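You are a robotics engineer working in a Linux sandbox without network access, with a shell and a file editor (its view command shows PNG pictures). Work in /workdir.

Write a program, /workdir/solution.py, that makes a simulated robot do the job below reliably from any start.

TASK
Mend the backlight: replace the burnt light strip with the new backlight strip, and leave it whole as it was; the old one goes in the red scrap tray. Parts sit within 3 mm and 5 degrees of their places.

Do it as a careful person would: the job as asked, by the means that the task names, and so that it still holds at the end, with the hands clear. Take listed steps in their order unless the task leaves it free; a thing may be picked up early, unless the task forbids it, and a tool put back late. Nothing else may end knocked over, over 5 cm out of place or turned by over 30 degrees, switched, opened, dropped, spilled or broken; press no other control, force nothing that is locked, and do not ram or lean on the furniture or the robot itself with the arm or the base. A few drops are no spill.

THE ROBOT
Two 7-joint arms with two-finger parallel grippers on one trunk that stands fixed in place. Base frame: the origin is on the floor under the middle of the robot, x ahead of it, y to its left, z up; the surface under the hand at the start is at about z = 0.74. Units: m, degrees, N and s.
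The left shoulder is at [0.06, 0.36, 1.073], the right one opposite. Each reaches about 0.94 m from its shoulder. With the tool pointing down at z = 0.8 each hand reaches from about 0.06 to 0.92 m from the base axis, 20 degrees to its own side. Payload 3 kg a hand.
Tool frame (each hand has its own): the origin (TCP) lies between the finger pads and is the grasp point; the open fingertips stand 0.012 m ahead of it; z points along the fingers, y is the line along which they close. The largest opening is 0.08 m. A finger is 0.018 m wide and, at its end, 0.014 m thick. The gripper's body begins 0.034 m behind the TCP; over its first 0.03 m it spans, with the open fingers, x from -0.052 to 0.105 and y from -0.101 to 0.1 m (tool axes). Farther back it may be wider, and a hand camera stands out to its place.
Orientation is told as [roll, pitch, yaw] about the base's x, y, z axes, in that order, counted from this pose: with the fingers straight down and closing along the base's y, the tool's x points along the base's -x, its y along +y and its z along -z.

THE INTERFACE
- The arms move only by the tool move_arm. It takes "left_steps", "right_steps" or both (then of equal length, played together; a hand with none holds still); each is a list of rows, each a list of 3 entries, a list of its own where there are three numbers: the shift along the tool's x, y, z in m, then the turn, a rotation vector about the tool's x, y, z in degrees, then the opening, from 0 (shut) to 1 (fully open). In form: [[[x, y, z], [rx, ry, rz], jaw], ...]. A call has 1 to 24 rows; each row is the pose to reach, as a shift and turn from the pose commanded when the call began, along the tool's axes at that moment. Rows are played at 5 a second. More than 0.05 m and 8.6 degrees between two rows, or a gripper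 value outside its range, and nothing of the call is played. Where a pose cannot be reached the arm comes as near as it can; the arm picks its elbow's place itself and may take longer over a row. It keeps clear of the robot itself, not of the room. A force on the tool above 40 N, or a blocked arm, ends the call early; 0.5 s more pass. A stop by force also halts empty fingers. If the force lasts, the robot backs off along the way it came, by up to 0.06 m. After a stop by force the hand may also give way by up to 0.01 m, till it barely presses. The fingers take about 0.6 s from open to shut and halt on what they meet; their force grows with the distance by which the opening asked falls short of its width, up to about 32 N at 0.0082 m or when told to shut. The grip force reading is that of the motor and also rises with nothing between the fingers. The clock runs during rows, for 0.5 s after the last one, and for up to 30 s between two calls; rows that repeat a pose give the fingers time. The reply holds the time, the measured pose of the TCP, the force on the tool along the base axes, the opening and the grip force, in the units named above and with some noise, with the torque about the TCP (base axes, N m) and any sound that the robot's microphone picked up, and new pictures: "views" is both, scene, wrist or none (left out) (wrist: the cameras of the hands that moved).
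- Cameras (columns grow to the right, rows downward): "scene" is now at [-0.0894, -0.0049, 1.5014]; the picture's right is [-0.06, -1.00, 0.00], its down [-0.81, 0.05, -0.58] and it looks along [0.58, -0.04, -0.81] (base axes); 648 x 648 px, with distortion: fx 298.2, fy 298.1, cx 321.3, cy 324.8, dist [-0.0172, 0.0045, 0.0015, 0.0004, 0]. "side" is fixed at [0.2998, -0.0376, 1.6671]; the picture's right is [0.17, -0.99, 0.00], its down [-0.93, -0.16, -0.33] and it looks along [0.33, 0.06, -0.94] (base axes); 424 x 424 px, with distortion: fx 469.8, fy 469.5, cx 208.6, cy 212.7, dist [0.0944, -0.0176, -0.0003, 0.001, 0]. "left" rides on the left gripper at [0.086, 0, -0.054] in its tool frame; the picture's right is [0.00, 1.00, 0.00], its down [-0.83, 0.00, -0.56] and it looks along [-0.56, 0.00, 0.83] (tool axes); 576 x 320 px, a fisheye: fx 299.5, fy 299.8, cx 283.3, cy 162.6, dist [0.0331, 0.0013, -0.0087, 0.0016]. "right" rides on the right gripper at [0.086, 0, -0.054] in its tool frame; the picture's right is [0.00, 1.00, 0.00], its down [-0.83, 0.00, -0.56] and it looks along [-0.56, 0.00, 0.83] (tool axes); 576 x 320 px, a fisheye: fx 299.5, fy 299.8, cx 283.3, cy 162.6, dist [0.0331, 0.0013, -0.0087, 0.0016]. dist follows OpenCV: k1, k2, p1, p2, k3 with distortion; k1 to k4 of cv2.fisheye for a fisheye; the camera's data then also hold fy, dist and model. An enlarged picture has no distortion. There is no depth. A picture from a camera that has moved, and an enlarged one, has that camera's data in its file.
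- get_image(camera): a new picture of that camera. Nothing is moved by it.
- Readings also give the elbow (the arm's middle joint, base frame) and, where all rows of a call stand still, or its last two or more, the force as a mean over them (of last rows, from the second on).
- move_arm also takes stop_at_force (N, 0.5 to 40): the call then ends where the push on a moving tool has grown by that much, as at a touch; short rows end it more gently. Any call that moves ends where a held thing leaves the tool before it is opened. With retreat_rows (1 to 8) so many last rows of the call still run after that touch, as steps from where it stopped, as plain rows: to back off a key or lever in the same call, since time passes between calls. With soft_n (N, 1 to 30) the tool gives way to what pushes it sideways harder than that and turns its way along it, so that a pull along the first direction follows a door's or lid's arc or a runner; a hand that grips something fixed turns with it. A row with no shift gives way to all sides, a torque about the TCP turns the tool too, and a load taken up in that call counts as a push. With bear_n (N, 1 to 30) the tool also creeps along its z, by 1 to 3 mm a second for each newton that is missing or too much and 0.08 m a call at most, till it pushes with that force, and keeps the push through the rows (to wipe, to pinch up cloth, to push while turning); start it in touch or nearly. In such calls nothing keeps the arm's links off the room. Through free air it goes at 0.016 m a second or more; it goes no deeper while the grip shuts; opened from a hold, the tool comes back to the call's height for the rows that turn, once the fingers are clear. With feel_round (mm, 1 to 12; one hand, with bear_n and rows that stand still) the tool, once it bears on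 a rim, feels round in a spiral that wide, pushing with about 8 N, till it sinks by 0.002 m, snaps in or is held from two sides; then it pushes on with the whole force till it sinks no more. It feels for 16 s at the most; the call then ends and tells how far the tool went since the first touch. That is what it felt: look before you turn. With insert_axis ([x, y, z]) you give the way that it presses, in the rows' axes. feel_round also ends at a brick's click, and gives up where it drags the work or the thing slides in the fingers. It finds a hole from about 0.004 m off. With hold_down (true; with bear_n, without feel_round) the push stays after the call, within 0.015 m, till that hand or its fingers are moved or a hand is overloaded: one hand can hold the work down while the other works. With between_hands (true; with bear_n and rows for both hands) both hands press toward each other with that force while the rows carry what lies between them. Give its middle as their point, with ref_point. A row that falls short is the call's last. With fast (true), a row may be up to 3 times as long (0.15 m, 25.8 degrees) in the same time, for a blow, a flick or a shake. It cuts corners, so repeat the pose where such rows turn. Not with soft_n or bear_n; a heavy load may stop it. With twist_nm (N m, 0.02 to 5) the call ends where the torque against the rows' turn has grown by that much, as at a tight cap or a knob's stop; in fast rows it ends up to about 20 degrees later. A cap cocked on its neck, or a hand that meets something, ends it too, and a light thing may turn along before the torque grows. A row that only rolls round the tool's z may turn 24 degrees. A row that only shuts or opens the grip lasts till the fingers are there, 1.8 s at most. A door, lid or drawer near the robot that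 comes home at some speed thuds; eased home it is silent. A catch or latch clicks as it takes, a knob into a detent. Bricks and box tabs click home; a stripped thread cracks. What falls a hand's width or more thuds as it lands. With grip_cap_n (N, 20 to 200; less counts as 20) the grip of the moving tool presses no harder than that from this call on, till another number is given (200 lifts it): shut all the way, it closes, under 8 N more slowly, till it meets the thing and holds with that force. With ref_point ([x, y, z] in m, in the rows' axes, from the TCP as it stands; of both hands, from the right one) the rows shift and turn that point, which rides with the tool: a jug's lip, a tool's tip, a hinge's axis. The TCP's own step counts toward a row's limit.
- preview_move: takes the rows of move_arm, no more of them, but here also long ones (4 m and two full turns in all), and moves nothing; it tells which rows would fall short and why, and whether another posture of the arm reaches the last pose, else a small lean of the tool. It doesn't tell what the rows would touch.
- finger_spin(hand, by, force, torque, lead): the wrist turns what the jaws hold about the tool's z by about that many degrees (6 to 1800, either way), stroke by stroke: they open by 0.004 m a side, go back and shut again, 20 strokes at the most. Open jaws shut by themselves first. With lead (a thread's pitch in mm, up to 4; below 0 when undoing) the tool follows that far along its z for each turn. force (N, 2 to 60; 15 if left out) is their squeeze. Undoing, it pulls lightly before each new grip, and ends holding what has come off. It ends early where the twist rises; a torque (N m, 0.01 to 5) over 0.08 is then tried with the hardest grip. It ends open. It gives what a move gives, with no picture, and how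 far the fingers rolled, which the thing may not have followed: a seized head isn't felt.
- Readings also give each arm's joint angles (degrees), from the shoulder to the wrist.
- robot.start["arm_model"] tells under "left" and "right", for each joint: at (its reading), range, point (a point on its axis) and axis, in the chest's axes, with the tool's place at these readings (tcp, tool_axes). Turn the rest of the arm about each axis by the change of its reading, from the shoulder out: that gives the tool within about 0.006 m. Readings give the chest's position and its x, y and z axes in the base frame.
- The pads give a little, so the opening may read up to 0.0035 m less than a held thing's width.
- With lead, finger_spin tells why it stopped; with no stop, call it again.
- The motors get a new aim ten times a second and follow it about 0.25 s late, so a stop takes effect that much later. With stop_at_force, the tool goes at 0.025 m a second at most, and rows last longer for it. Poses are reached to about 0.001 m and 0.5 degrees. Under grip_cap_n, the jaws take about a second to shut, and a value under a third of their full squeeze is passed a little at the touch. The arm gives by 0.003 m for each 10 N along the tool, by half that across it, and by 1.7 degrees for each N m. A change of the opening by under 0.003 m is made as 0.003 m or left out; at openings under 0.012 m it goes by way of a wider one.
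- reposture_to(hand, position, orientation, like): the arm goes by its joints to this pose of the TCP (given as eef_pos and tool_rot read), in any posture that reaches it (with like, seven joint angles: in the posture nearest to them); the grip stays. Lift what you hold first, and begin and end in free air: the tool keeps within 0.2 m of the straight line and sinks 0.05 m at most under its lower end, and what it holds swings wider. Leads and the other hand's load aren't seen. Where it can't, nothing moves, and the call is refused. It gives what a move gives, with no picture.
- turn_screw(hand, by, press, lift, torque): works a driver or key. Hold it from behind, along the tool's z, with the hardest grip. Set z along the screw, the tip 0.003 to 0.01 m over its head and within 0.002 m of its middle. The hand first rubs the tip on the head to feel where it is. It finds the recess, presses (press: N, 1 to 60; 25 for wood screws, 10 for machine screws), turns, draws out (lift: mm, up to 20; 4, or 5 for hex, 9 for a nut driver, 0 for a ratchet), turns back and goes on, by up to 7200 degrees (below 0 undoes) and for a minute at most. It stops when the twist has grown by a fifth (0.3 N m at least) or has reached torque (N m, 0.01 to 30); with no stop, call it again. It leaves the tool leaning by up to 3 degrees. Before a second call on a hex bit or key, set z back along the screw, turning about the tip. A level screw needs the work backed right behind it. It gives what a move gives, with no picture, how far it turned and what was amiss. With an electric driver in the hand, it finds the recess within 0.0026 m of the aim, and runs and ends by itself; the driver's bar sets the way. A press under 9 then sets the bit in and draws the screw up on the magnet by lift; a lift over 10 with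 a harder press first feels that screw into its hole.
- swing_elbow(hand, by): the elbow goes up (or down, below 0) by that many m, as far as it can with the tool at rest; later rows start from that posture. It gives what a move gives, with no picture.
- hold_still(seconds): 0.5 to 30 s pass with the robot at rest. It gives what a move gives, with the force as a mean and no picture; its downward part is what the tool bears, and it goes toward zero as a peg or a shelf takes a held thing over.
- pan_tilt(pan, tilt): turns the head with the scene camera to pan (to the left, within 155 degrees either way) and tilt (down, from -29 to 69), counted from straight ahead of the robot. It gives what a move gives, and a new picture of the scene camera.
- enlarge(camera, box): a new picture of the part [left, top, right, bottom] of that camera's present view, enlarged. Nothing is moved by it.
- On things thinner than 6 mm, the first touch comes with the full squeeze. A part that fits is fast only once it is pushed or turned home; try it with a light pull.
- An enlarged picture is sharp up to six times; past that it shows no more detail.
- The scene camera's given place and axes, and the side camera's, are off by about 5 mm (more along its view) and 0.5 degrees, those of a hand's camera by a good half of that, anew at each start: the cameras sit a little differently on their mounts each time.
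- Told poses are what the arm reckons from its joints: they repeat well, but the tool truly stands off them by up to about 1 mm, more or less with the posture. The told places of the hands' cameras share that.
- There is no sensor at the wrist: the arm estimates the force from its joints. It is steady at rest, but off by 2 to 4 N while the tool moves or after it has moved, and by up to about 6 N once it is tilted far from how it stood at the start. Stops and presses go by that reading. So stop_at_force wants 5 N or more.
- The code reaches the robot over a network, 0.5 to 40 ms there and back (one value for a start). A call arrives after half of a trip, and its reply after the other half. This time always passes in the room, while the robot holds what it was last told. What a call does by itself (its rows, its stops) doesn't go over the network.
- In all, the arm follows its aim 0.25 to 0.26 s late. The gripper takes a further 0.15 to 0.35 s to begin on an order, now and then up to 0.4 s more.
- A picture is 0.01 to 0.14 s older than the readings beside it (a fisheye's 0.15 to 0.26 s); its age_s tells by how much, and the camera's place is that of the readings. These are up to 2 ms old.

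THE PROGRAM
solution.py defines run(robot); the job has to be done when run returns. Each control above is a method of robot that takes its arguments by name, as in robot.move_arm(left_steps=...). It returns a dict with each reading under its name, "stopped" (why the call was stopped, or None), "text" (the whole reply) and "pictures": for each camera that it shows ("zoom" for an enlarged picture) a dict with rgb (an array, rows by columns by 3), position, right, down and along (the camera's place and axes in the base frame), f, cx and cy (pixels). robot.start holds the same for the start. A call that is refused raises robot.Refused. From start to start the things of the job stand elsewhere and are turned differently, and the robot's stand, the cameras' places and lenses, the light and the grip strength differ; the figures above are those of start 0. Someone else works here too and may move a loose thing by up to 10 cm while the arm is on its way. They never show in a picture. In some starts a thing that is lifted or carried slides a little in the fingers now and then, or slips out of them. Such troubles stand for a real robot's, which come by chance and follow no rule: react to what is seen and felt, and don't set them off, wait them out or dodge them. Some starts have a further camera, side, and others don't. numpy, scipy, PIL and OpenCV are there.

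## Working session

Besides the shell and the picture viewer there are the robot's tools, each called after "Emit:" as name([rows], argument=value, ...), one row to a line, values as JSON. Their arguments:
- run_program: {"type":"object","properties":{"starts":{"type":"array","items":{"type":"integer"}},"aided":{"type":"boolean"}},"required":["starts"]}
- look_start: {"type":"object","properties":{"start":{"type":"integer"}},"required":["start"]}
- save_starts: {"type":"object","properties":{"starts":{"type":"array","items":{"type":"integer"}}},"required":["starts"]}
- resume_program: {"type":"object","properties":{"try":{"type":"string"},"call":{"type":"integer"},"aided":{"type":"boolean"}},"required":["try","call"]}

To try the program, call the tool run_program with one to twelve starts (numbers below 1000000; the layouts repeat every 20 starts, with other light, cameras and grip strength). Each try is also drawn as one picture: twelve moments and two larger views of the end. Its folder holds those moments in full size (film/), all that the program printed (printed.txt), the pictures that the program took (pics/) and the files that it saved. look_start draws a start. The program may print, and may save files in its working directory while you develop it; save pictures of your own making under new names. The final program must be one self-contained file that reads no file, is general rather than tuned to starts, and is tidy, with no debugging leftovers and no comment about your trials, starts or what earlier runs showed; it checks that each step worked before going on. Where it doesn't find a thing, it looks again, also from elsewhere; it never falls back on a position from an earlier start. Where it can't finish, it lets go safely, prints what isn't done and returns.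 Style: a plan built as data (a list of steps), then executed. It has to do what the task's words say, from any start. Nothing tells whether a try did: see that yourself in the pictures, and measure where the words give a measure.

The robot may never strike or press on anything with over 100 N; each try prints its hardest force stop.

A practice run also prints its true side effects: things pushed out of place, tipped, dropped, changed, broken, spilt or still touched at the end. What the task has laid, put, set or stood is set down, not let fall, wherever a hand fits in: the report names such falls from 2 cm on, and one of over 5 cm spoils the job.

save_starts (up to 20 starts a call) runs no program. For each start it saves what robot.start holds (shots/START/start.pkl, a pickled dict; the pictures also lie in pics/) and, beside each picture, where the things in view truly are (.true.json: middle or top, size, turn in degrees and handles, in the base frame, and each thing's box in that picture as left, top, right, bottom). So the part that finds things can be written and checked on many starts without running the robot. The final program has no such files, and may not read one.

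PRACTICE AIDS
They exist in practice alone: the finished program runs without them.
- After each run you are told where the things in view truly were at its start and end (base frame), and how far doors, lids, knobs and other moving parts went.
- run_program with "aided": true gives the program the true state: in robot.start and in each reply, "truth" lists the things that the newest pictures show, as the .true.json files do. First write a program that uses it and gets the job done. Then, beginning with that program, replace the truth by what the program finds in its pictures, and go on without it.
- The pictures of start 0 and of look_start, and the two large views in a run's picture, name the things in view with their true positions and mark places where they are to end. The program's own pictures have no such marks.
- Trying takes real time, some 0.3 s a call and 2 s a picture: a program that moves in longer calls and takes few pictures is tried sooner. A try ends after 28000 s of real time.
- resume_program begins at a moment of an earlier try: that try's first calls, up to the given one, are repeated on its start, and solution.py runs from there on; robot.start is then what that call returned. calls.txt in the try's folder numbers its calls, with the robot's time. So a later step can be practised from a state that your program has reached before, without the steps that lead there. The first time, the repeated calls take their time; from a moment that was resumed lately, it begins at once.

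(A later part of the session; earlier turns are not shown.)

```bash
cd /workdir; cat e12.py; cat mk.sh lg.sh sheet.py; ls runs
```

```text
KNOWN={}
def run(robot):
    L,R=arms(robot)
    F={}
    def look(tag):
        r=robot.get_image(camera='scene'); L.sh['r']={**L.r,'truth':r['truth']}
        for n in ('pan','new back','tray','leaflet'):
            t=truth(r,n)
            if t:
                v=np.r_[t[0]['centre'],t[0]['yaw']]
                if n not in KNOWN or np.abs(v-KNOWN[n]).max()>0.0015: log('## ',tag,n,v)
                KNOWN[n]=v
        F['P']=np.r_[KNOWN['pan'][:2],0]; F['y']=KNOWN['pan'][3]+90
        return r
    def W(x,y,z): return F['P']+Rot.from_euler('z',F['y'],degrees=True).apply([x,y,z])
    def O(yaw): return ori(0,0,F['y']+yaw)
    def near(r,name,p):
        ts=sorted(truth(r,name),key=lambda t:np.linalg.norm(np.array(t['centre'][:2])-p[:2]))
        return ts[0] if ts and np.linalg.norm(np.array(ts[0]['centre'][:2])-p[:2])<0.12 else None
    def away(A): A.go([A.cp[0],A.cp[1],0.88]); A.repost(W(-0.03,A.out*0.3,0.9),O(-90*A.out))
    def hold(A,x,y,z,f,lean=8):
        p=W(x,y,z); d=p-[0.06,A.out*0.36,z]; d/=np.linalg.norm(d)
        Ro=Rot.from_rotvec(np.cross(d,[0,0,1])*lean,degrees=True).as_matrix()@O(-90*A.out)
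        A.repost(p+[0,A.out*0.06,0.07],Ro); A.go(p+[0,0,0.03],jaw=0); A.go(p+[0,0,0.009],hold=2); f0=A.F[2]; A.by([0,0,-0.016],step=0.003,stop_at_force=6)
        for i in range(6):
            if A.F[2]-f0>f-2: break
            A.by([0,0,-(f-A.F[2]+f0)/3300],step=0.003,hold=2)
        A.say()
    def pull(A,B):
        best=0; f0=A.F[2]; z0=A.p[2]; h=0; rise=0
        for i in range(14):
            r=A.by([0,0,0.0012],hold=2)
            if 'pop' in r['text'] or r['stopped']: break
            best=min(best,A.F[2]-f0); h=B.F[2]; rise=A.p[2]-z0
        log('PULL',round(best,1),'n',i,'hold',h,'rise',round(rise*1000,1))
        if 'pop' not in r['text']: raise RuntimeError('no pop')
    def lay(A,p,Ro,z=0.815):
        A.go([A.cp[0],A.cp[1],z],step=0.01); A.go([p[0],p[1],z],Ro,step=0.02)
        if A.w<0.002: raise RuntimeError('lost')
        A.go(p+[0,0,0.006],step=0.02); A.by([0,0,-0.012],step=0.003,stop_at_force=5); A.go(jaw=0.33,hold=1); A.by([0,0,0.07])
    def off(A,B,g,yaw,h,f,park,pyaw,lean=8):
        A.repost(W(g[0],g[1],0.87),O(yaw)); A.go(jaw=0.36); look('approach')
        A.go(W(g[0],g[1],g[2]+0.02),O(yaw)); A.go(W(*g),step=0.01)
        hold(B,*h,f,lean); A.go(jaw=0,hold=2); pull(A,B); B.by([0,0,0.03]); away(B)
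        lay(A,W(*park),O(pyaw)); r=look('laid'); away(A)
    def on(A,name,park,pyaw,g,yaw,dy=0,f=0.008):
        A.repost(W(park[0],park[1],0.86),O(pyaw)); A.go(jaw=0.33); r=look('back')
        t=near(r,name,W(park[0],park[1]-dy,0)); log('   parked',name,t and np.round((np.array(t['centre'])-W(park[0],park[1]-dy,0))*1000),t and t['tilt'])
        A.go(W(park[0],park[1],0.79),O(pyaw)); A.go(W(*park),step=0.01); A.go(jaw=0,hold=1)
        A.go([A.cp[0],A.cp[1],0.815],step=0.01); A.go(W(g[0],g[1],0.815),O(yaw),step=0.02)
        if A.w<0.002: raise RuntimeError('lost')
        A.go(W(g[0],g[1],g[2]+0.015),step=0.01); A.by([0,0,-0.02],step=0.002,stop_at_force=5); log('   seat',name,round((A.p[2]-g[2])*1000,1))
        for i in range(int(f/0.0015)):
            r=A.by([0,0,-0.0015],hold=1)
            if 'snap' in r['text']: A.by([0,0,-0.001],hold=1); break
        A.go([A.cp[0],A.cp[1],A.p[2]]); A.go(jaw=0.33,hold=1); A.by([0,0,0.05]); away(A)
    look('start')
    for A in (L,R): A.go(); A.repost(W(-0.03,A.out*0.3,0.9),O(-90*A.out))
    look('start2')
    jobs=[(R,L,'short',(0,-.151,.793),0,(0,.02,.789),27,(-.125,-.38,.761),90,0),
          (L,R,'short',(0,.151,.793),0,(0,-.02,.789),27,(-.135,.10,.761),-90,0),
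          (R,L,'long',(-.091,-.05,.793),90,(-.06,.085,.789),27,(-.178,-.07,.761),90,-.05),
          (R,L,'long',(.091,-.05,.793),90,(.055,.085,.789),27,(-.135,-.2,.761),90,-.05)]
    try:
        for A,B,n,g,yaw,h,f,park,pyaw,dy in jobs: off(A,B,g,yaw,h,f,park,pyaw)
        dg=(-.0895,0,.7906); dp=(-.055,-.335,.7636)
        R.repost(W(dg[0],0,0.86),O(90)); R.go(W(dg[0],0,0.81),O(90),jaw=0.3); R.go(W(*dg),step=0.01); R.go(jaw=0,hold=1); lay(R,W(*dp),O(90),0.82); away(R)
        r=look('open'); row=round((truth(r,'burnt')[0]['centre'][0]-F['P'][0])/0.055)*0.055; log('ROW',row)
        caps=[(L,R,'pin',(row,.078,.7725),-90,(row,-.052,.777),10,(-.178,.17,.762),-90,0),(R,L,'pin',(row,-.026,.7725),90,(row,.104,.777),10,(-.09,-.22,.762),90,0)]
        for A,B,n,g,yaw,h,f,park,pyaw,dy in caps: off(A,B,g,yaw,h,f,park,pyaw,0)
        L.repost(W(row,.026,.86),O(-90)); L.go(W(row,.026,.8),O(-90),jaw=0.36); L.go(W(row,.026,.766),step=0.01); L.go(jaw=0,hold=1); L.by([0,0,0.05],step=0.01)
        look('strip'); t=KNOWN['tray']; ty=(t[3]+180)%180-90
        lay(L,np.r_[t[:2],0.765]+Rot.from_euler('z',ty,degrees=True).apply([-.026,0,0]),ori(0,0,ty))
        t=KNOWN['new back']; L.go(np.r_[t[:2],0.83]+[-.026,0,0],ori(0,0,t[3]),jaw=0.36); look('new'); t=KNOWN['new back']
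        L.go(np.r_[t[:2],0.767]+Rot.from_euler('z',t[3],degrees=True).apply([-.026,0,0]),ori(0,0,t[3]),step=0.02); L.go(jaw=0,hold=1); L.by([0,0,0.05],step=0.01)
        L.go(W(row,.026,.815),O(-90),step=0.02); L.go(W(row,.026,.778),step=0.01); L.by([0,0,-0.016],step=0.002,stop_at_force=5); log('   seat strip',round((L.p[2]-.766)*1000,1))
        L.go(jaw=0.36,hold=1); away(L)
        for A,B,n,g,yaw,h,f,park,pyaw,dy in caps: on(A,n,park,pyaw,g,yaw,0,0.008)
        on(R,'diff',dp,90,dg,90,0,0)
        for A,B,n,g,yaw,h,f,park,pyaw,dy in jobs[::-1]: on(A,n,park,pyaw,g,yaw,dy,0.014)
    except (RuntimeError,IndexError,robot.Refused) as e: log('FAIL',repr(e)); ptruth(look('fail'))
#!/bin/bash
cat lib.py $1 > solution.py
for D in $(ls -d runs/* | tail -$1); do echo "=== $D"; grep -v 'touch$' $D/log.txt | grep -E "^##|PULL|ROW|seat|parked|FAIL|stopped|reach|heard: [^ps]|^    [a-z]" | sed 's/  */ /g' | cut -c1-190; done
import sys,glob
from PIL import Image,ImageDraw
def sheet(files,cols,out='v/a.png',scale=1.0):
    ims=[Image.open(f).convert('RGB') for f in files]
    ims=[i.resize((int(i.width*scale),int(i.height*scale)),Image.LANCZOS) for i in ims]
    w=max(i.width for i in ims);h=max(i.height for i in ims)
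    W=Image.new('RGB',(w*cols,h*((len(ims)+cols-1)//cols)))
    for k,i in enumerate(ims):
        ImageDraw.Draw(i).text((3,3),files[k].split('/')[-1],fill=(255,255,0)); W.paste(i,((k%cols)*w,(k//cols)*h))
    W.save(out)
if __name__=='__main__': sheet(sys.argv[3:],int(sys.argv[1]),scale=float(sys.argv[2]))
002_start6
003_start6
004_start6
005_start6
006_start6
007_start6
008_start6
009_start6
010_start6
011_start6
012_start6
013_start6
014_start6
015_start14
015_start2
016_start14
016_start2
```

View /workdir/start0/pics/000_scene.png

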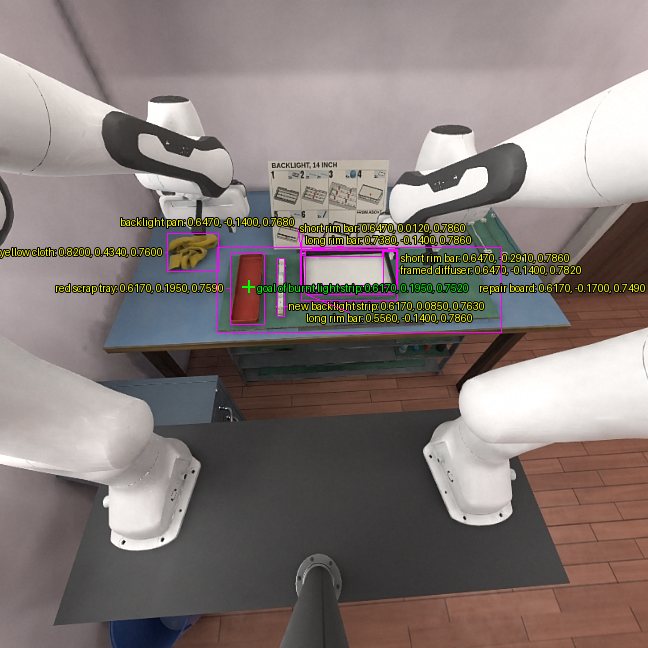

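```bash
cd /workdir; ls shots/0 shots/0/pics; cat shots/0/pics/000_scene.true.json | head -120; for d in runs/*; do echo $d $(ls $d/pics | wc -l); done
```

```text
shots/0:
pics
start.pkl

shots/0/pics:
000_left.json
000_left.png
000_left.true.json
000_right.json
000_right.png
000_right.true.json
000_scene.json
000_scene.png
000_scene.true.json
000_side.json
000_side.png
000_side.true.json
{"time_s": 0.0, "things": [{"name": "new backlight strip", "centre": [0.617, 0.085, 0.763], "size": [0.264, 0.017, 0.01], "yaw": 0.0, "tilt": 0, "foot_top_z": [0.758, 0.768], "box": [277, 258, 284, 316]}, {"name": "framed diffuser", "centre": [0.647, -0.14, 0.782], "size": [0.303, 0.183, 0.014], "yaw": -90.0, "tilt": 0, "foot_top_z": [0.775, 0.789], "box": [301, 250, 396, 292]}, {"name": "long rim bar", "centre": [0.556, -0.14, 0.786], "size": [0.28, 0.012, 0.012], "yaw": -90.0, "tilt": 0, "foot_top_z": [0.78, 0.792], "box": [306, 285, 392, 294]}, {"name": "long rim bar", "centre": [0.738, -0.14, 0.786], "size": [0.28, 0.012, 0.012], "yaw": -90.0, "tilt": 0, "foot_top_z": [0.78, 0.792], "box": [305, 249, 382, 256]}, {"name": "short rim bar", "centre": [0.647, 0.012, 0.786], "size": [0.012, 0.16, 0.012], "yaw": -90.0, "tilt": 0, "foot_top_z": [0.78, 0.792], "box": [300, 255, 305, 291]}, {"name": "short rim bar", "centre": [0.647, -0.291, 0.786], "size": [0.012, 0.16, 0.012], "yaw": -90.0, "tilt": 0, "foot_top_z": [0.78, 0.792], "box": [383, 251, 397, 287]}, {"name": "backlight scrap", "top": [0.617, 0.195, 0.752], "size": [0.079, 0.299], "yaw": -90.0}, {"name": "red scrap tray", "centre": [0.617, 0.195, 0.759], "size": [0.085, 0.305, 0.022], "yaw": -90.0, "tilt": 0, "foot_top_z": [0.748, 0.77], "box": [230, 253, 264, 324]}, {"name": "repair board", "centre": [0.617, -0.17, 0.749], "size":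 [0.9, 0.34, 0.018], "yaw": -90.0, "tilt": 0, "foot_top_z": [0.74, 0.758], "box": [217, 247, 501, 332]}, {"name": "backlight pan", "centre": [0.647, -0.14, 0.768], "size": [0.31, 0.19, 0.041], "yaw": -90.0, "tilt": 0, "foot_top_z": [0.748, 0.789], "box": [301, 249, 397, 300]}, {"name": "yellow cloth", "centre": [0.82, 0.434, 0.76], "corners": [[0.727, 0.504, 0.741], [0.747, 0.402, 0.749], [0.882, 0.339, 0.741], [0.861, 0.514, 0.762]], "top_z": 0.798, "own_corners": [[0.727, 0.504, 0.741], [0.762, 0.402, 0.741], [0.882, 0.339, 0.741], [0.813, 0.52, 0.758]], "lies_open": 0.22, "box": [167, 233, 218, 271]}]}runs/002_start6 12
runs/003_start6 34
runs/004_start6 20
runs/005_start6 14
runs/006_start6 16
runs/007_start6 14
runs/008_start6 10
runs/009_start6 8
runs/010_start6 14
runs/011_start6 4
runs/012_start6 2
runs/013_start6 10
runs/014_start6 10
runs/015_start14 18
runs/015_start2 20
runs/016_start14 20
runs/016_start2 50
```

```bash
cd /workdir; for d in runs/003* runs/004* runs/005* runs/006* runs/007* runs/008* runs/009* runs/010* runs/013* runs/014*; do echo $d $(ls $d/pics | grep png | tr '\n' ' ') '|' $(ls $d | grep png | tr '\n' ' '); done; cat runs/003_start6/pics/$(ls runs/003_start6/pics | grep json | head -3 | tail -1)
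```

```text
runs/003_start6 000_left.png 000_right.png 000_scene.png 000_side.png 002_zoom.png 003_zoom.png 004_zoom.png 005_zoom.png 008_right.png 009_zoom.png 011_right.png 012_zoom.png 016_right.png 017_zoom.png 020_left.png 022_left.png 025_left.png | a0.png a1.png a2.png a3.png a4.png a5.png a6.png a7.png a8.png film.png l0.png l1.png l2.png l3.png
runs/004_start6 000_left.png 000_right.png 000_scene.png 000_side.png 003_right.png 008_right.png 019_right.png 021_right.png 022_zoom.png 023_zoom.png | a0.png a1.png a2.png a3.png a4.png a5.png film.png
runs/005_start6 000_left.png 000_right.png 000_scene.png 000_side.png 010_scene.png 011_side.png 026_right.png | a0.png a1.png a2.png film.png
runs/006_start6 000_left.png 000_right.png 000_scene.png 000_side.png 045_scene.png 058_scene.png 081_side.png 090_scene.png | a0.png a1.png a2.png a3.png film.png
runs/007_start6 091_scene.png 093_zoom.png 097_zoom.png 099_zoom.png 105_scene.png 110_zoom.png 113_scene.png | a0.png a1.png a2.png a3.png a4.png a5.png film.png
runs/008_start6 116_scene.png 119_left.png 121_zoom.png 135_zoom.png 137_zoom.png | a0.png a1.png a2.png a3.png film.png
runs/009_start6 117_scene.png 129_side.png 130_scene.png 140_zoom.png | a0.png a1.png a2.png film.png
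runs/010_start6 141_zoom.png 166_side.png 182_left.png 190_zoom.png 199_left.png 201_left.png 202_zoom.png | a0.png a1.png a2.png a3.png a4.png a5.png film.png
runs/013_start6 299_right.png 305_scene.png 336_scene.png 342_scene.png 381_scene.png | a0.png a1.png a2.png a3.png film.png
runs/014_start6 092_scene.png 103_scene.png 134_scene.png 140_scene.png 177_scene.png | a0.png a1.png a2.png a3.png film.png
{"position": [-0.0831, 0.0048, 1.5099], "right": [0.0591, -0.9983, 0.0], "down": [-0.7443, -0.0441, -0.6663], "along": [0.6652, 0.0394, -0.7456], "f": 331.6, "cx": 321.3, "cy": 324.8, "fy": 331.5, "dist": [-0.0172, 0.0045, 0.0015, 0.0004, 0], "model": "radial", "age_s": 0.104}
```

```bash
cd /workdir; python sheet.py 3 0.85 runs/003_start6/pics/{008_right,011_right,016_right,020_left,022_left,025_left}.png runs/003_start6/pics/{009,012,017}_zoom.png
```

```text
(no output)
```

View /workdir/v/a.png

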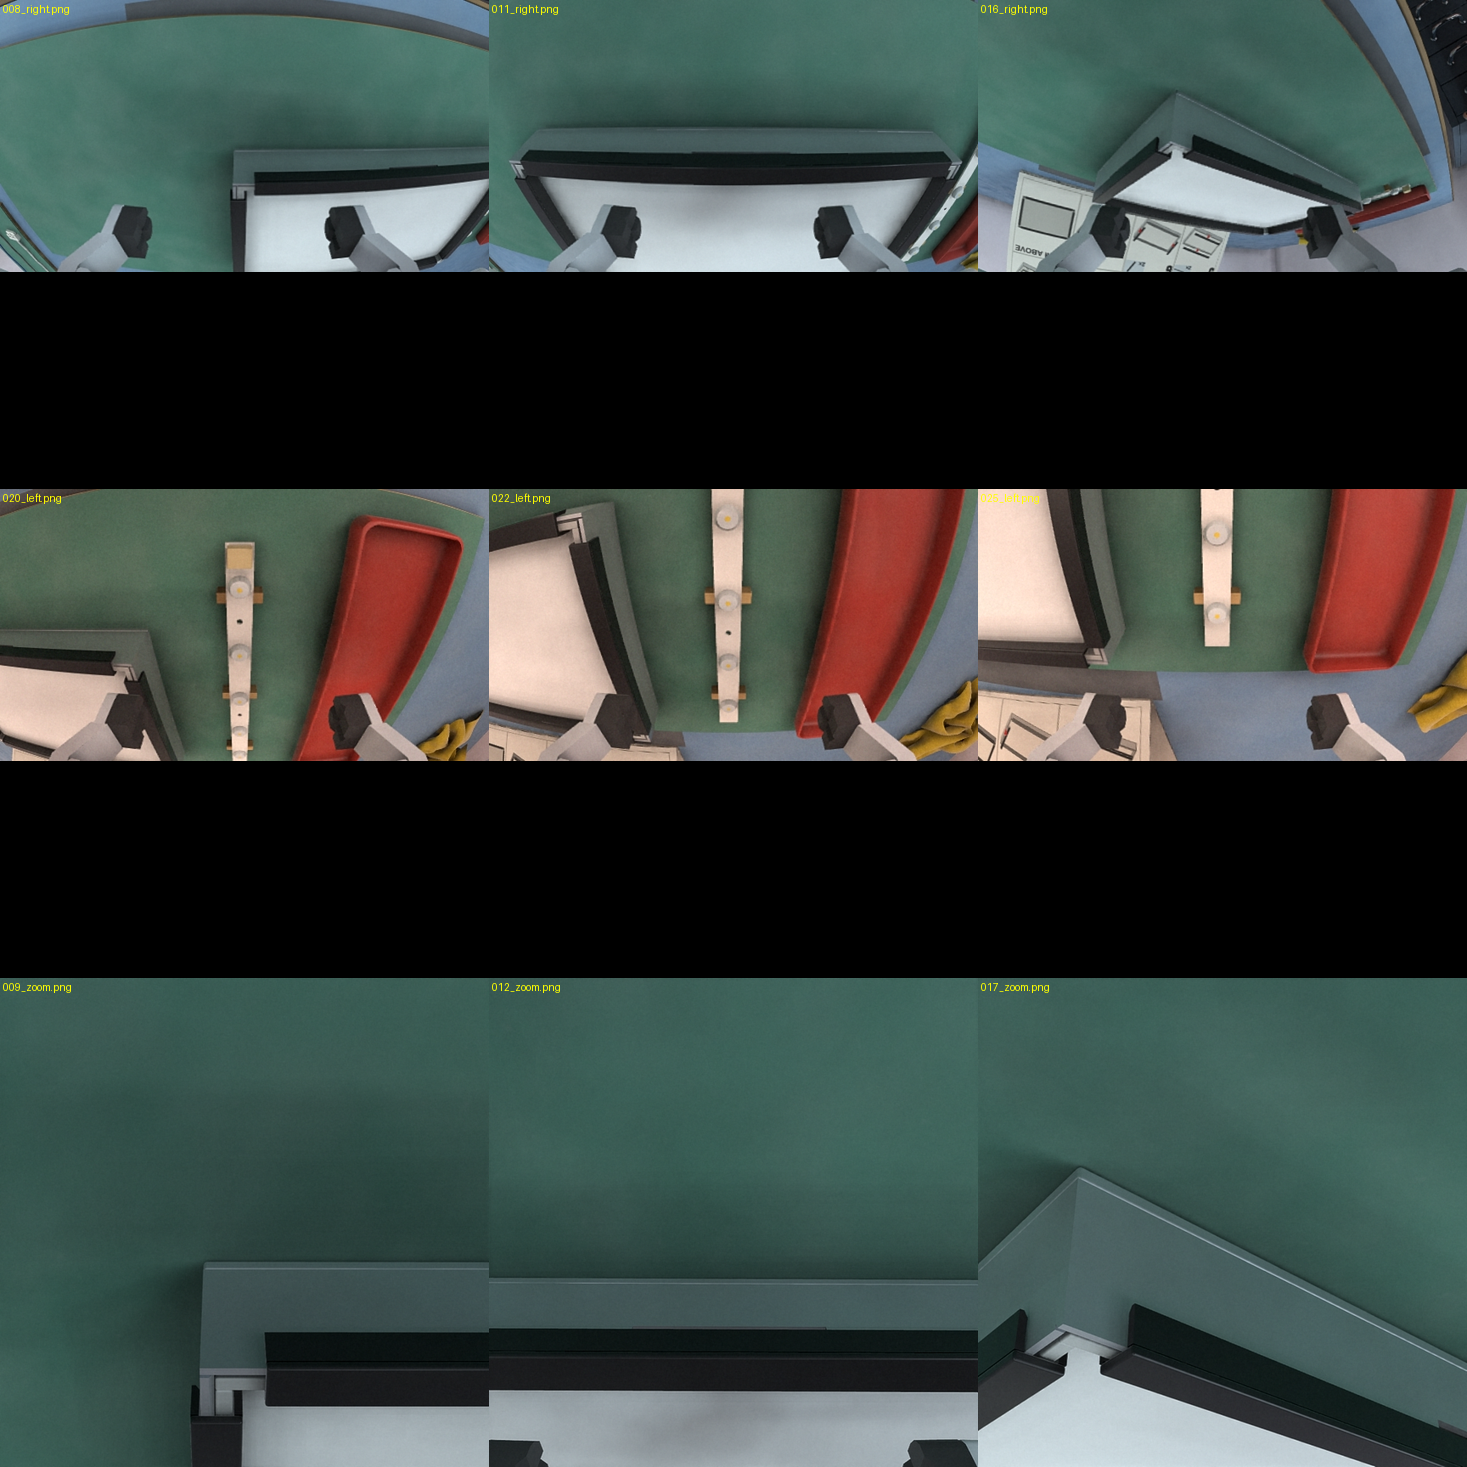

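```bash
cd /workdir; python sheet.py 3 0.85 runs/007_start6/pics/{093,097,099,110}_zoom.png runs/008_start6/pics/{121,135,137}_zoom.png runs/010_start6/pics/{190,202}_zoom.png
```

```text
(no output)
```

View /workdir/v/a.png

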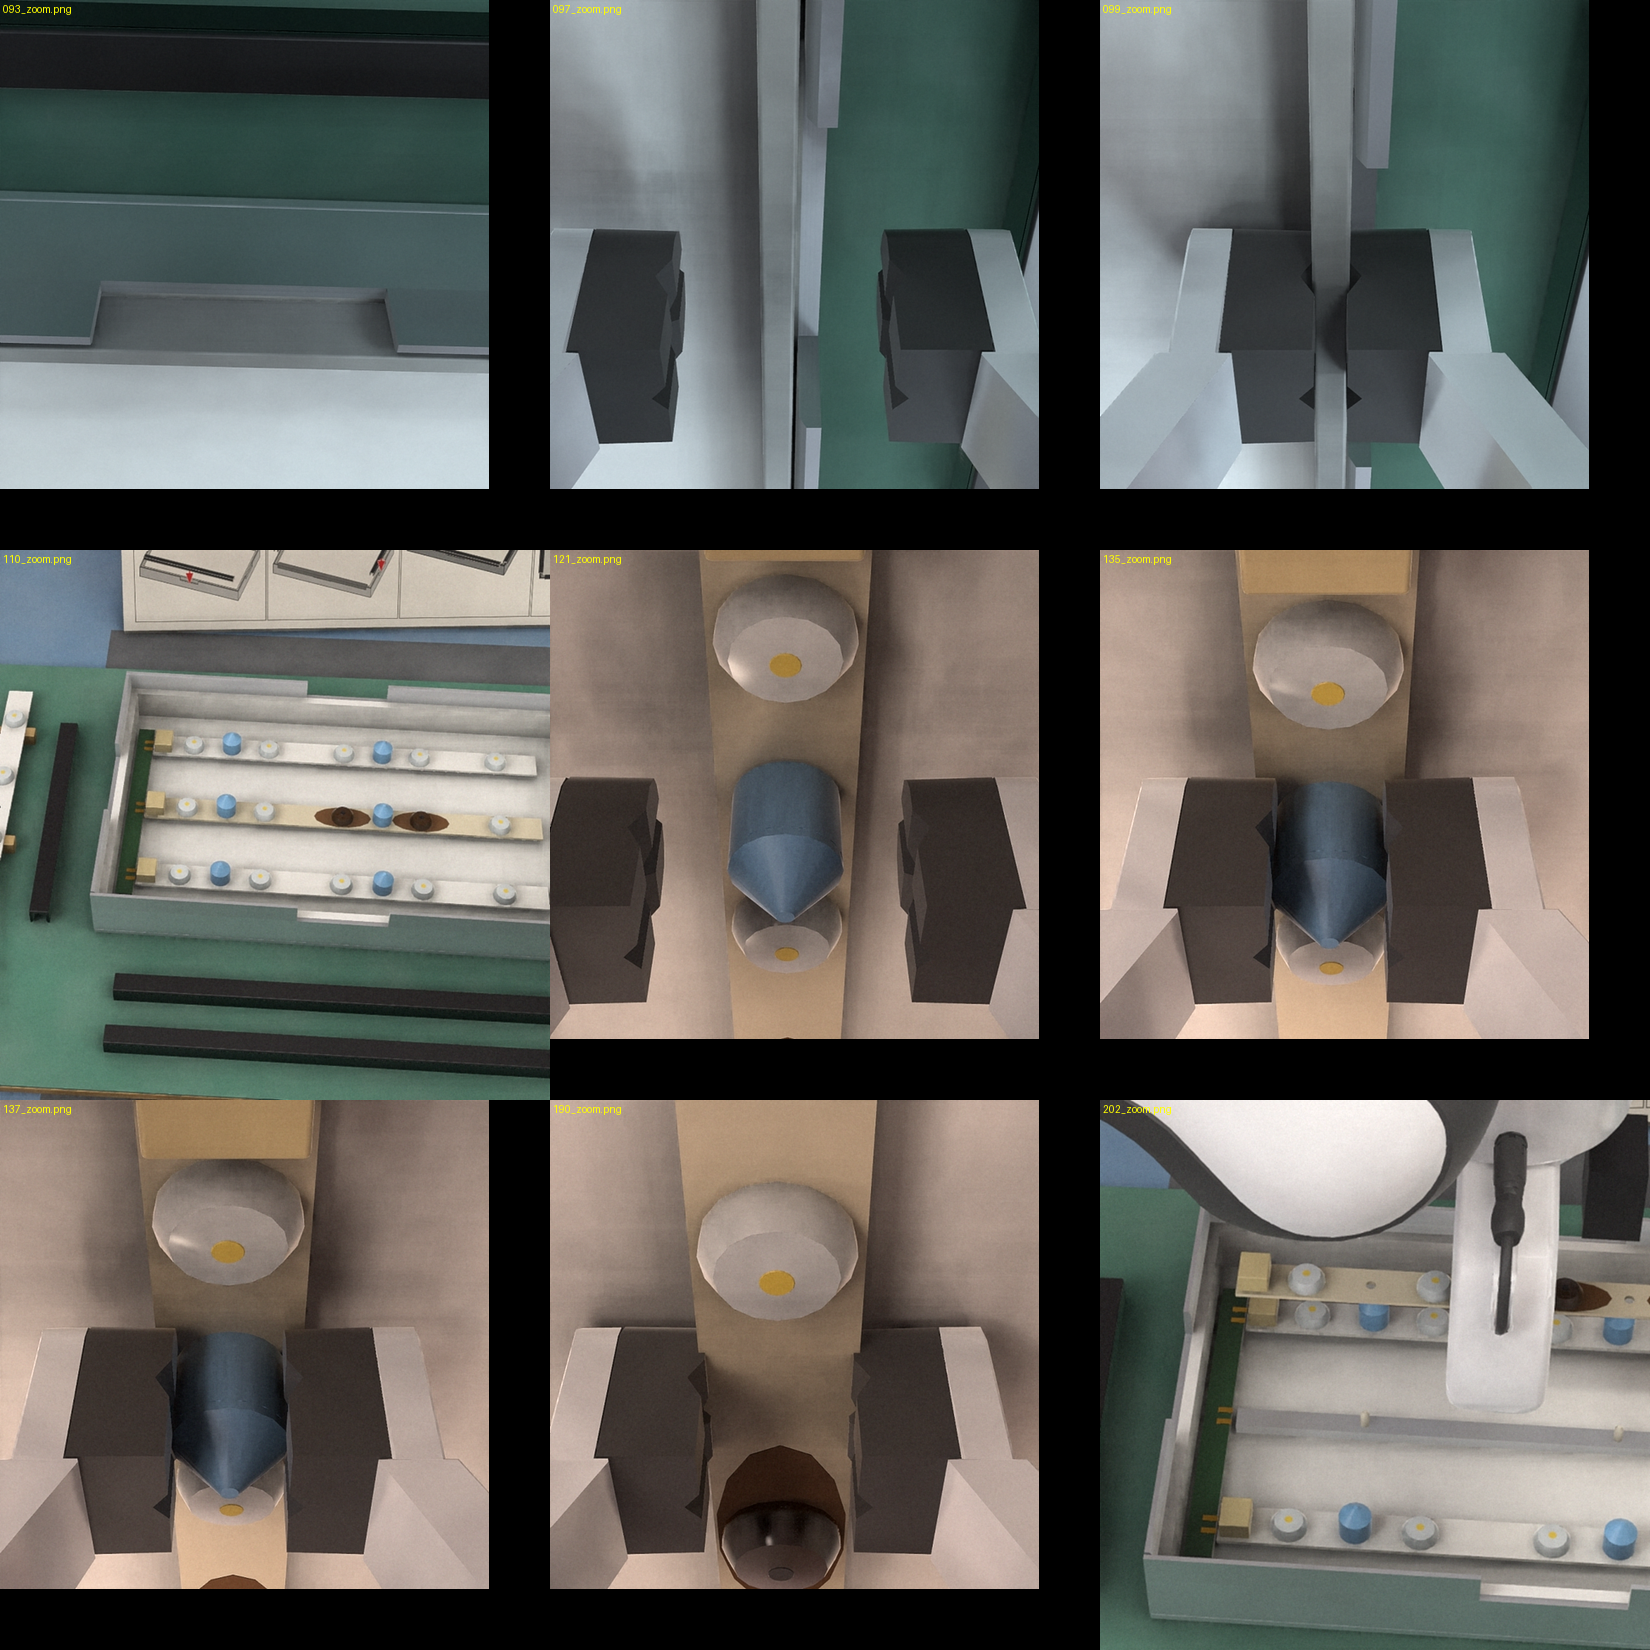

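```bash
cd /workdir; cat runs/003_start6/pics/011_right.json; echo; cat runs/003_start6/pics/012_zoom.json; echo; tail -12 runs/016_start2/log.txt | cut -c1-220; tail -5 runs/016_start2/calls.txt | cut -c1-250; python - <<'E'
import pickle
s=pickle.load(open('shots/3/start.pkl','rb'))
print(s.keys()); print({k:(v if k!='rgb' else v.shape) for k,v in s['pictures']['left'].items()})
print(s['left_eef_pos'],s['left_tool_rot'],s['chest position'],s['chest axes'])
for i in range(20):
    s=pickle.load(open(f'shots/{i}/start.pkl','rb')); print(i,s['left_eef_pos'],s['left_tool_rot'],s['right_eef_pos'],s['right_tool_rot'],s['head pan, tilt'],round(s['pictures']['scene']['f']),round(s['pictures']['left']['f']))
E
```

```text
{"position": [0.3207, -0.0397, 0.8838], "right": [-0.0017, 1.0, -0.0036], "down": [0.8279, 0.0035, 0.5608], "along": [0.5608, -0.0021, -0.8279], "f": 299.5, "cx": 283.3, "cy": 162.6, "fy": 299.8, "dist": [0.0331, 0.0013, -0.0087, 0.0016], "model": "fisheye", "age_s": 0.248}
{"position": [0.3209, -0.0402, 0.8838], "right": [-0.0018, 1.0, -0.001], "down": [0.8274, 0.002, 0.5616], "along": [0.5616, 0.0001, -0.8274], "f": 566.7, "cx": 283.6, "cy": 380.7, "age_s": 0.227}
   seat diff 1.5
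r 365.1 [0.4699, -0.342, 0.9003] [-0.2, -0.2, 90.0] F [1.2, 0.4, 0.2] oF 0.4 w 0.0266 
     like [-97.  40.  94. 150. -57.  50. -48.] [-0. -0.  0.  0.  0.  0. -0.] got [-96.9  39.6  93.6 149.8 -56.4  49.5 -48.1] sw 40
FAIL Refused('it found no way there; nothing moved')
    new backlight strip [0.5, -0.04, 0.762] -90.0 0 [0.757, 0.767]
    framed diffuser [0.5, -0.04, 0.783] -90.0 1 [0.775, 0.792]
    long rim bar [0.32, -0.06, 0.754] -90.0 0 [0.748, 0.76]
    long rim bar [0.362, -0.19, 0.754] -90.0 0 [0.748, 0.76]
    short rim bar [0.363, 0.06, 0.754] -180.0 0 [0.748, 0.76]
    short rim bar [0.372, -0.419, 0.754] 0.0 0 [0.748, 0.76]
    burnt light strip [0.467, 0.295, 0.757] 0.0 0 [0.752, 0.762]
    backlight pan [0.5, -0.04, 0.768] -90.0 0 [0.748, 0.789]
276 361.0 s move_arm
277 361.9 s move_arm
278 362.6 s move_arm
279 365.1 s reposture_to
280 365.2 s get_image
dict_keys(['stopped', 'text', 'clock', 'left_eef_pos', 'left_tool_rot', 'left_wrist_force', 'left_wrist_torque', 'left_gripper_width', 'left_grip_force', 'left_joint angles', 'left_elbow', 'right_eef_pos', 'right_tool_rot', 'right_wrist_force', 'right_wrist_torque', 'right_gripper_width', 'right_grip_force', 'right_joint angles', 'right_elbow', 'chest position', 'chest axes', 'head pan, tilt', 'pictures', 'arm_model'])
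{'position': array([0.4398, 0.2318, 1.0705]), 'right': array([ 8.e-04,  1.e+00, -4.e-04]), 'down': array([ 8.272e-01, -5.000e-04,  5.619e-01]), 'along': array([ 5.619e-01, -7.000e-04, -8.272e-01]), 'f': 299.5, 'cx': 283.3, 'cy': 162.6, 'fy': 299.8, 'dist': array([ 0.0331,  0.0013, -0.0087,  0.0016]), 'model': 'fisheye', 'age_s': 0.206, 'rgb': (320, 576, 3)}
[0.5267, 0.2326, 1.0155] [0.0, 0.0, 0.0] [0.0001, 0.0, 1.073] [[1.0, 0.0, 0.0], [0.0, 1.0, 0.0], [0.0, 0.0, 1.0]]
0 [0.5753, 0.2311, 1.0265] [0.0, 0.0, 0.1] [0.4732, -0.272, 1.0035] [0.0, 0.1, 0.0] [-3.7, 54.4] 298 300
1 [0.5466, 0.228, 1.0017] [0.0, 0.0, 0.0] [0.5235, -0.2113, 1.0463] [0.0, 0.0, -0.1] [6.9, 45.0] 259 300
2 [0.6347, 0.243, 1.0727] [0.0, 0.0, 0.0] [0.5692, -0.1598, 1.0966] [0.0, 0.1, 0.0] [8.1, 51.7] 260 300
3 [0.5267, 0.2326, 1.0155] [0.0, 0.0, 0.0] [0.4919, -0.1772, 1.0236] [-0.1, 0.0, 0.1] [-5.4, 55.6] 257 300
4 [0.5476, 0.1182, 0.9983] [0.0, 0.0, 0.0] [0.5252, -0.2436, 1.061] [0.0, -0.1, 0.0] [-12.4, 52.4] 292 300
5 [0.577, 0.1191, 1.0504] [0.0, 0.0, 0.1] [0.4308, -0.3045, 1.0107] [0.0, 0.1, -0.1] [-3.3, 52.9] 278 300
6 [0.4911, 0.294, 1.0433] [0.0, 0.0, 0.1] [0.6417, -0.228, 1.0667] [0.0, 0.0, 0.1] [3.4, 48.2] 332 300
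7 [0.5125, 0.2165, 1.0092] [0.0, 0.0, 0.0] [0.6258, -0.2326, 1.0758] [0.0, 0.0, 0.1] [4.0, 55.7] 268 300
8 [0.6414, 0.1735, 1.0463] [0.0, 0.0, 0.1] [0.5294, -0.2719, 1.0065] [0.0, 0.0, 0.1] [-4.7, 60.3] 347 300
9 [0.6386, 0.1993, 1.051] [0.0, 0.0, 0.1] [0.5292, -0.1992, 1.0195] [0.0, 0.0, 0.1] [4.8, 49.9] 330 300
10 [0.607, 0.2933, 1.0362] [0.0, 0.0, 0.0] [0.5032, -0.2511, 1.011] [-0.1, 0.0, 0.0] [-5.2, 43.5] 320 300
11 [0.5905, 0.1914, 1.0639] [0.0, -0.1, 0.0] [0.4953, -0.1741, 1.0283] [0.0, 0.0, 0.0] [-10.4, 50.6] 258 300
12 [0.5414, 0.1091, 1.0427] [0.0, 0.0, 0.0] [0.516, -0.3625, 1.0152] [0.0, 0.1, -0.1] [-0.5, 44.9] 287 300
13 [0.569, 0.1923, 1.0081] [0.0, 0.0, 0.0] [0.4943, -0.3365, 1.0573] [0.0, 0.0, 0.0] [-0.6, 51.4] 261 300
14 [0.6326, 0.199, 1.071] [-0.1, 0.1, 0.0] [0.4683, -0.2676, 1.0282] [0.0, 0.0, 0.1] [-4.3, 46.5] 329 300
15 [0.5868, 0.3047, 0.9937] [0.0, 0.0, 0.0] [0.5376, -0.2232, 1.0976] [0.0, 0.0, 0.0] [11.6, 44.0] 343 300
16 [0.6358, 0.2341, 1.0973] [0.0, 0.0, 0.0] [0.5466, -0.2998, 1.0693] [0.0, 0.0, 0.0] [-4.8, 51.7] 330 300
17 [0.5806, 0.2673, 1.0491] [0.0, 0.0, 0.1] [0.5526, -0.216, 1.0814] [0.0, 0.1, 0.0] [12.0, 47.6] 318 300
18 [0.6499, 0.1174, 1.0475] [0.0, 0.0, 0.1] [0.5575, -0.3787, 1.0386] [0.0, 0.0, 0.1] [1.2, 50.7] 269 300
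19 [0.5414, 0.1801, 1.0372] [0.0, 0.0, 0.0] [0.6084, -0.327, 1.0696] [0.0, 0.0, -0.1] [-12.1, 56.5] 278 300
```

```bash
mkdir -p /workdir/src /workdir/dev; cd /workdir; cat > src/a_geom.py <<'E'
"""Mend the backlight: open it, swap the burnt light strip for the new one, close it again."""
import itertools
from dataclasses import dataclass, field

import cv2
import numpy as np
from scipy.optimize import least_squares
from scipy.spatial.transform import Rotation

MM = 0.001
DEG = np.pi / 180


# ---------------------------------------------------------------- poses (4 x 4 matrices)

def frame(x=0.0, y=0.0, z=0.0, yaw=0.0, pitch=0.0, roll=0.0):
    pose = np.eye(4)
    pose[:3, :3] = Rotation.from_euler('xyz', [roll, pitch, yaw], degrees=True).as_matrix()
    pose[:3, 3] = x, y, z
    return pose


def nudge(step):
    """The pose of a shift (m) and a rotation vector (rad), six numbers in all."""
    pose = np.eye(4)
    pose[:3, :3] = Rotation.from_rotvec(step[3:]).as_matrix()
    pose[:3, 3] = step[:3]
    return pose


def gap(a, b):
    """The shift and rotation vector that lead from pose a to pose b, in a's axes."""
    rel = np.linalg.inv(a) @ b
    return np.r_[rel[:3, 3], Rotation.from_matrix(rel[:3, :3]).as_rotvec()]


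def apply(pose, points):
    return np.asarray(points) @ pose[:3, :3].T + pose[:3, 3]


def raised(pose, height):
    return frame(z=height) @ pose


def yaw_of(pose):
    return np.degrees(np.arctan2(pose[1, 0], pose[0, 0]))


inv = np.linalg.inv
norm = np.linalg.norm
DOWN = frame(pitch=180)                     # the tool with its fingers straight down
E
cat > src/b_shapes.py <<'E'


# ---------------------------------------------------------------- shapes
# Each shape has its origin under its middle and its length along y. Sizes are in mm.

def box(x0, x1, y0, y1, z0, z1):
    return np.array([sorted((x0, x1)), sorted((y0, y1)), (z0, z1)]).T * MM


def rim(half_x, half_y, wall, z0, z1, notch=0):
    """Four walls round a rectangle, each with an optional gap in its middle."""
    signs = list(itertools.product((-1, 1), repeat=2))
    return ([box(i * half_x, i * (half_x - wall), j * notch, j * half_y, z0, z1) for i, j in signs]
            + [box(i * notch, i * half_x, j * half_y, j * (half_y - wall), z0, z1) for i, j in signs])


class Shape:
    """Boxes, with sample points along the edges of their union."""

    def __init__(self, boxes, spacing=6 * MM):
        self.boxes = np.array(boxes)
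        points, ways = [], []
        for (low, high), axis in itertools.product(self.boxes, range(3)):
            length = high[axis] - low[axis]
            if length < 8 * MM:
                continue
            others = [k for k in range(3) if k != axis]
            count = max(1, int(length / spacing))
            for corner in itertools.product(*[(low[k], high[k]) for k in others]):
                line = np.zeros((count, 3))
                line[:, others] = corner
                line[:, axis] = low[axis] + length * (np.arange(count) + 0.5) / count
                filled = 0
                for side in itertools.product((-0.05 * MM, 0.05 * MM), repeat=2):
                    beside = line.copy()
                    beside[:, others] += side
                    filled = filled + self.contains(beside)
                points += list(line[filled % 2 == 1])
                ways += [np.eye(3)[axis]] * int(np.sum(filled % 2))
        _, first = np.unique(np.round(np.c_[points, ways], 5), axis=0, return_index=True)
        self.points, self.ways = np.array(points)[first], np.array(ways)[first]

    def contains(self, points):
        inside = (points[:, None] > self.boxes[:, 0]) & (points[:, None] < self.boxes[:, 1])
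        return inside.all(2).any(1)

    def hides(self, eye, points):
        """Which of the points the shape hides from the eye; all in the shape's own axes."""
        rays = points - eye
        rays = np.where(np.abs(rays) < 1e-9, 1e-9, rays)
        cuts = (self.boxes[None] + [[[0.02 * MM]], [[-0.02 * MM]]][0:2] * np.ones((1, 1, 1)) - eye) if False else None
        inner = self.boxes + np.array([[0.02 * MM], [-0.02 * MM]])
        cuts = (inner[None] - eye) / rays[:, None, None]
        enter, leave = cuts.min(2).max(2), cuts.max(2).min(2)
        return ((enter < leave) & (enter < 1) & (leave > 0)).any(1)
E
sed -i '/if False else None/d' src/b_shapes.py
cat > dev/geo1.py <<'E'
import sys,json,glob,os; sys.path.insert(0,'/workdir')
import numpy as np, cv2
from PIL import Image
def loadpic(f):
    j=json.load(open(f.replace('.png','.json'))); j['rgb']=np.array(Image.open(f).convert('RGB')); return j
def src(*names):
    g={}
    exec(compile(''.join(open(f).read() for f in sorted(glob.glob('/workdir/src/*.py')) if not names or os.path.basename(f)[0] in names),'src','exec'),g); return g
E
python - <<'E'
import sys; sys.path.insert(0,'/workdir/dev')
from geo1 import *
import os
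for f in sorted(glob.glob('/workdir/runs/0*/pics/*.json')):
    if 'true' in f: continue
    j=json.load(open(f))
    if j['position'][2]<1.0: print(f[14:],j['position'],j['along'],j['f'],j['cx'],j['cy'])
E
```

```text
003_start6/pics/008_right.json [0.2808, -0.1896, 0.9135] [0.5619, -0.0001, -0.8272] 299.5 283.3 162.6
003_start6/pics/009_zoom.json [0.281, -0.1897, 0.9136] [0.5618, 0.0007, -0.8273] 909.8 265.2 296.6
003_start6/pics/011_right.json [0.3207, -0.0397, 0.8838] [0.5608, -0.0021, -0.8279] 299.5 283.3 162.6
003_start6/pics/012_zoom.json [0.3209, -0.0402, 0.8838] [0.5616, 0.0001, -0.8274] 566.7 283.6 380.7
003_start6/pics/016_right.json [0.2895, -0.2545, 0.8622] [0.6565, 0.5531, -0.513] 299.5 283.3 162.6
003_start6/pics/017_zoom.json [0.2899, -0.2551, 0.8623] [0.657, 0.5526, -0.5128] 897.8 264.9 394.3
003_start6/pics/020_left.json [0.2935, 0.1849, 0.9048] [0.562, 0.0005, -0.8271] 299.5 283.3 162.6
003_start6/pics/022_left.json [0.3951, 0.1859, 0.9052] [0.5596, 0.0002, -0.8288] 299.5 283.3 162.6
003_start6/pics/025_left.json [0.4845, 0.186, 0.9047] [0.5604, 0.0008, -0.8282] 299.5 283.3 162.6
004_start6/pics/003_right.json [0.4111, -0.1908, 0.8594] [0.5609, 0.0005, -0.8279] 299.5 283.3 162.6
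004_start6/pics/008_right.json [0.4106, -0.1919, 0.8463] [0.561, 0.0007, -0.8279] 299.5 283.3 162.6
004_start6/pics/019_right.json [0.4109, -0.191, 0.8625] [0.5608, -0.0093, -0.8279] 299.5 283.3 162.6
004_start6/pics/021_right.json [0.4103, -0.1912, 0.9022] [0.5614, -0.0089, -0.8274] 299.5 283.3 162.6
004_start6/pics/022_zoom.json [0.4102, -0.1912, 0.9023] [0.5614, -0.0093, -0.8274] 967.9 262.7 8.4
005_start6/pics/026_right.json [0.4123, -0.1927, 0.8706] [0.5645, 0.0068, -0.8254] 299.5 283.3 162.6
007_start6/pics/093_zoom.json [0.2921, -0.0447, 0.8834] [0.562, -0.0024, -0.8272] 943.1 281.7 141.8
007_start6/pics/097_zoom.json [0.4064, -0.1303, 0.8464] [0.0084, 0.5588, -0.8293] 1025.6 280.9 -25.4
007_start6/pics/099_zoom.json [0.4071, -0.1314, 0.8458] [0.0089, 0.5598, -0.8286] 1025.6 280.9 -25.4
008_start6/pics/119_left.json [0.5001, 0.1211, 0.8852] [-0.0086, -0.5596, -0.8288] 299.5 283.3 162.6
008_start6/pics/121_zoom.json [0.5006, 0.1206, 0.8282] [-0.0097, -0.5593, -0.8289] 1025.6 280.9 -25.4
008_start6/pics/135_zoom.json [0.5006, 0.1198, 0.8358] [-0.0098, -0.5586, -0.8294] 1025.6 280.9 -25.4
008_start6/pics/137_zoom.json [0.5005, 0.1196, 0.8466] [-0.0092, -0.5588, -0.8293] 1025.6 280.9 -25.4
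009_start6/pics/140_zoom.json [0.5003, 0.1205, 0.8472] [-0.0101, -0.5594, -0.8288] 1025.6 280.9 -25.4
010_start6/pics/141_zoom.json [0.5005, 0.1205, 0.8472] [-0.0103, -0.5597, -0.8286] 1025.6 280.9 -25.4
010_start6/pics/182_left.json [0.4999, 0.0673, 0.8661] [-0.0104, -0.5601, -0.8283] 299.5 283.3 162.6
010_start6/pics/190_zoom.json [0.5002, 0.0677, 0.8204] [-0.0169, -0.5624, -0.8267] 1025.6 280.9 -25.4
010_start6/pics/199_left.json [0.4998, 0.0675, 0.8721] [-0.0167, -0.5624, -0.8267] 299.5 283.3 162.6
010_start6/pics/201_left.json [0.5298, 0.0665, 0.8723] [-0.0174, -0.563, -0.8263] 299.5 283.3 162.6
011_start6/pics/296_right.json [0.4976, -0.1588, 0.8718] [0.0091, 0.5627, -0.8266] 299.5 283.3 162.6
012_start6/pics/298_right.json [0.4975, -0.1588, 0.8719] [0.0089, 0.5624, -0.8268] 299.5 283.3 162.6
013_start6/pics/299_right.json [0.4975, -0.1587, 0.8719] [0.0091, 0.5627, -0.8266] 299.5 283.3 162.6
```

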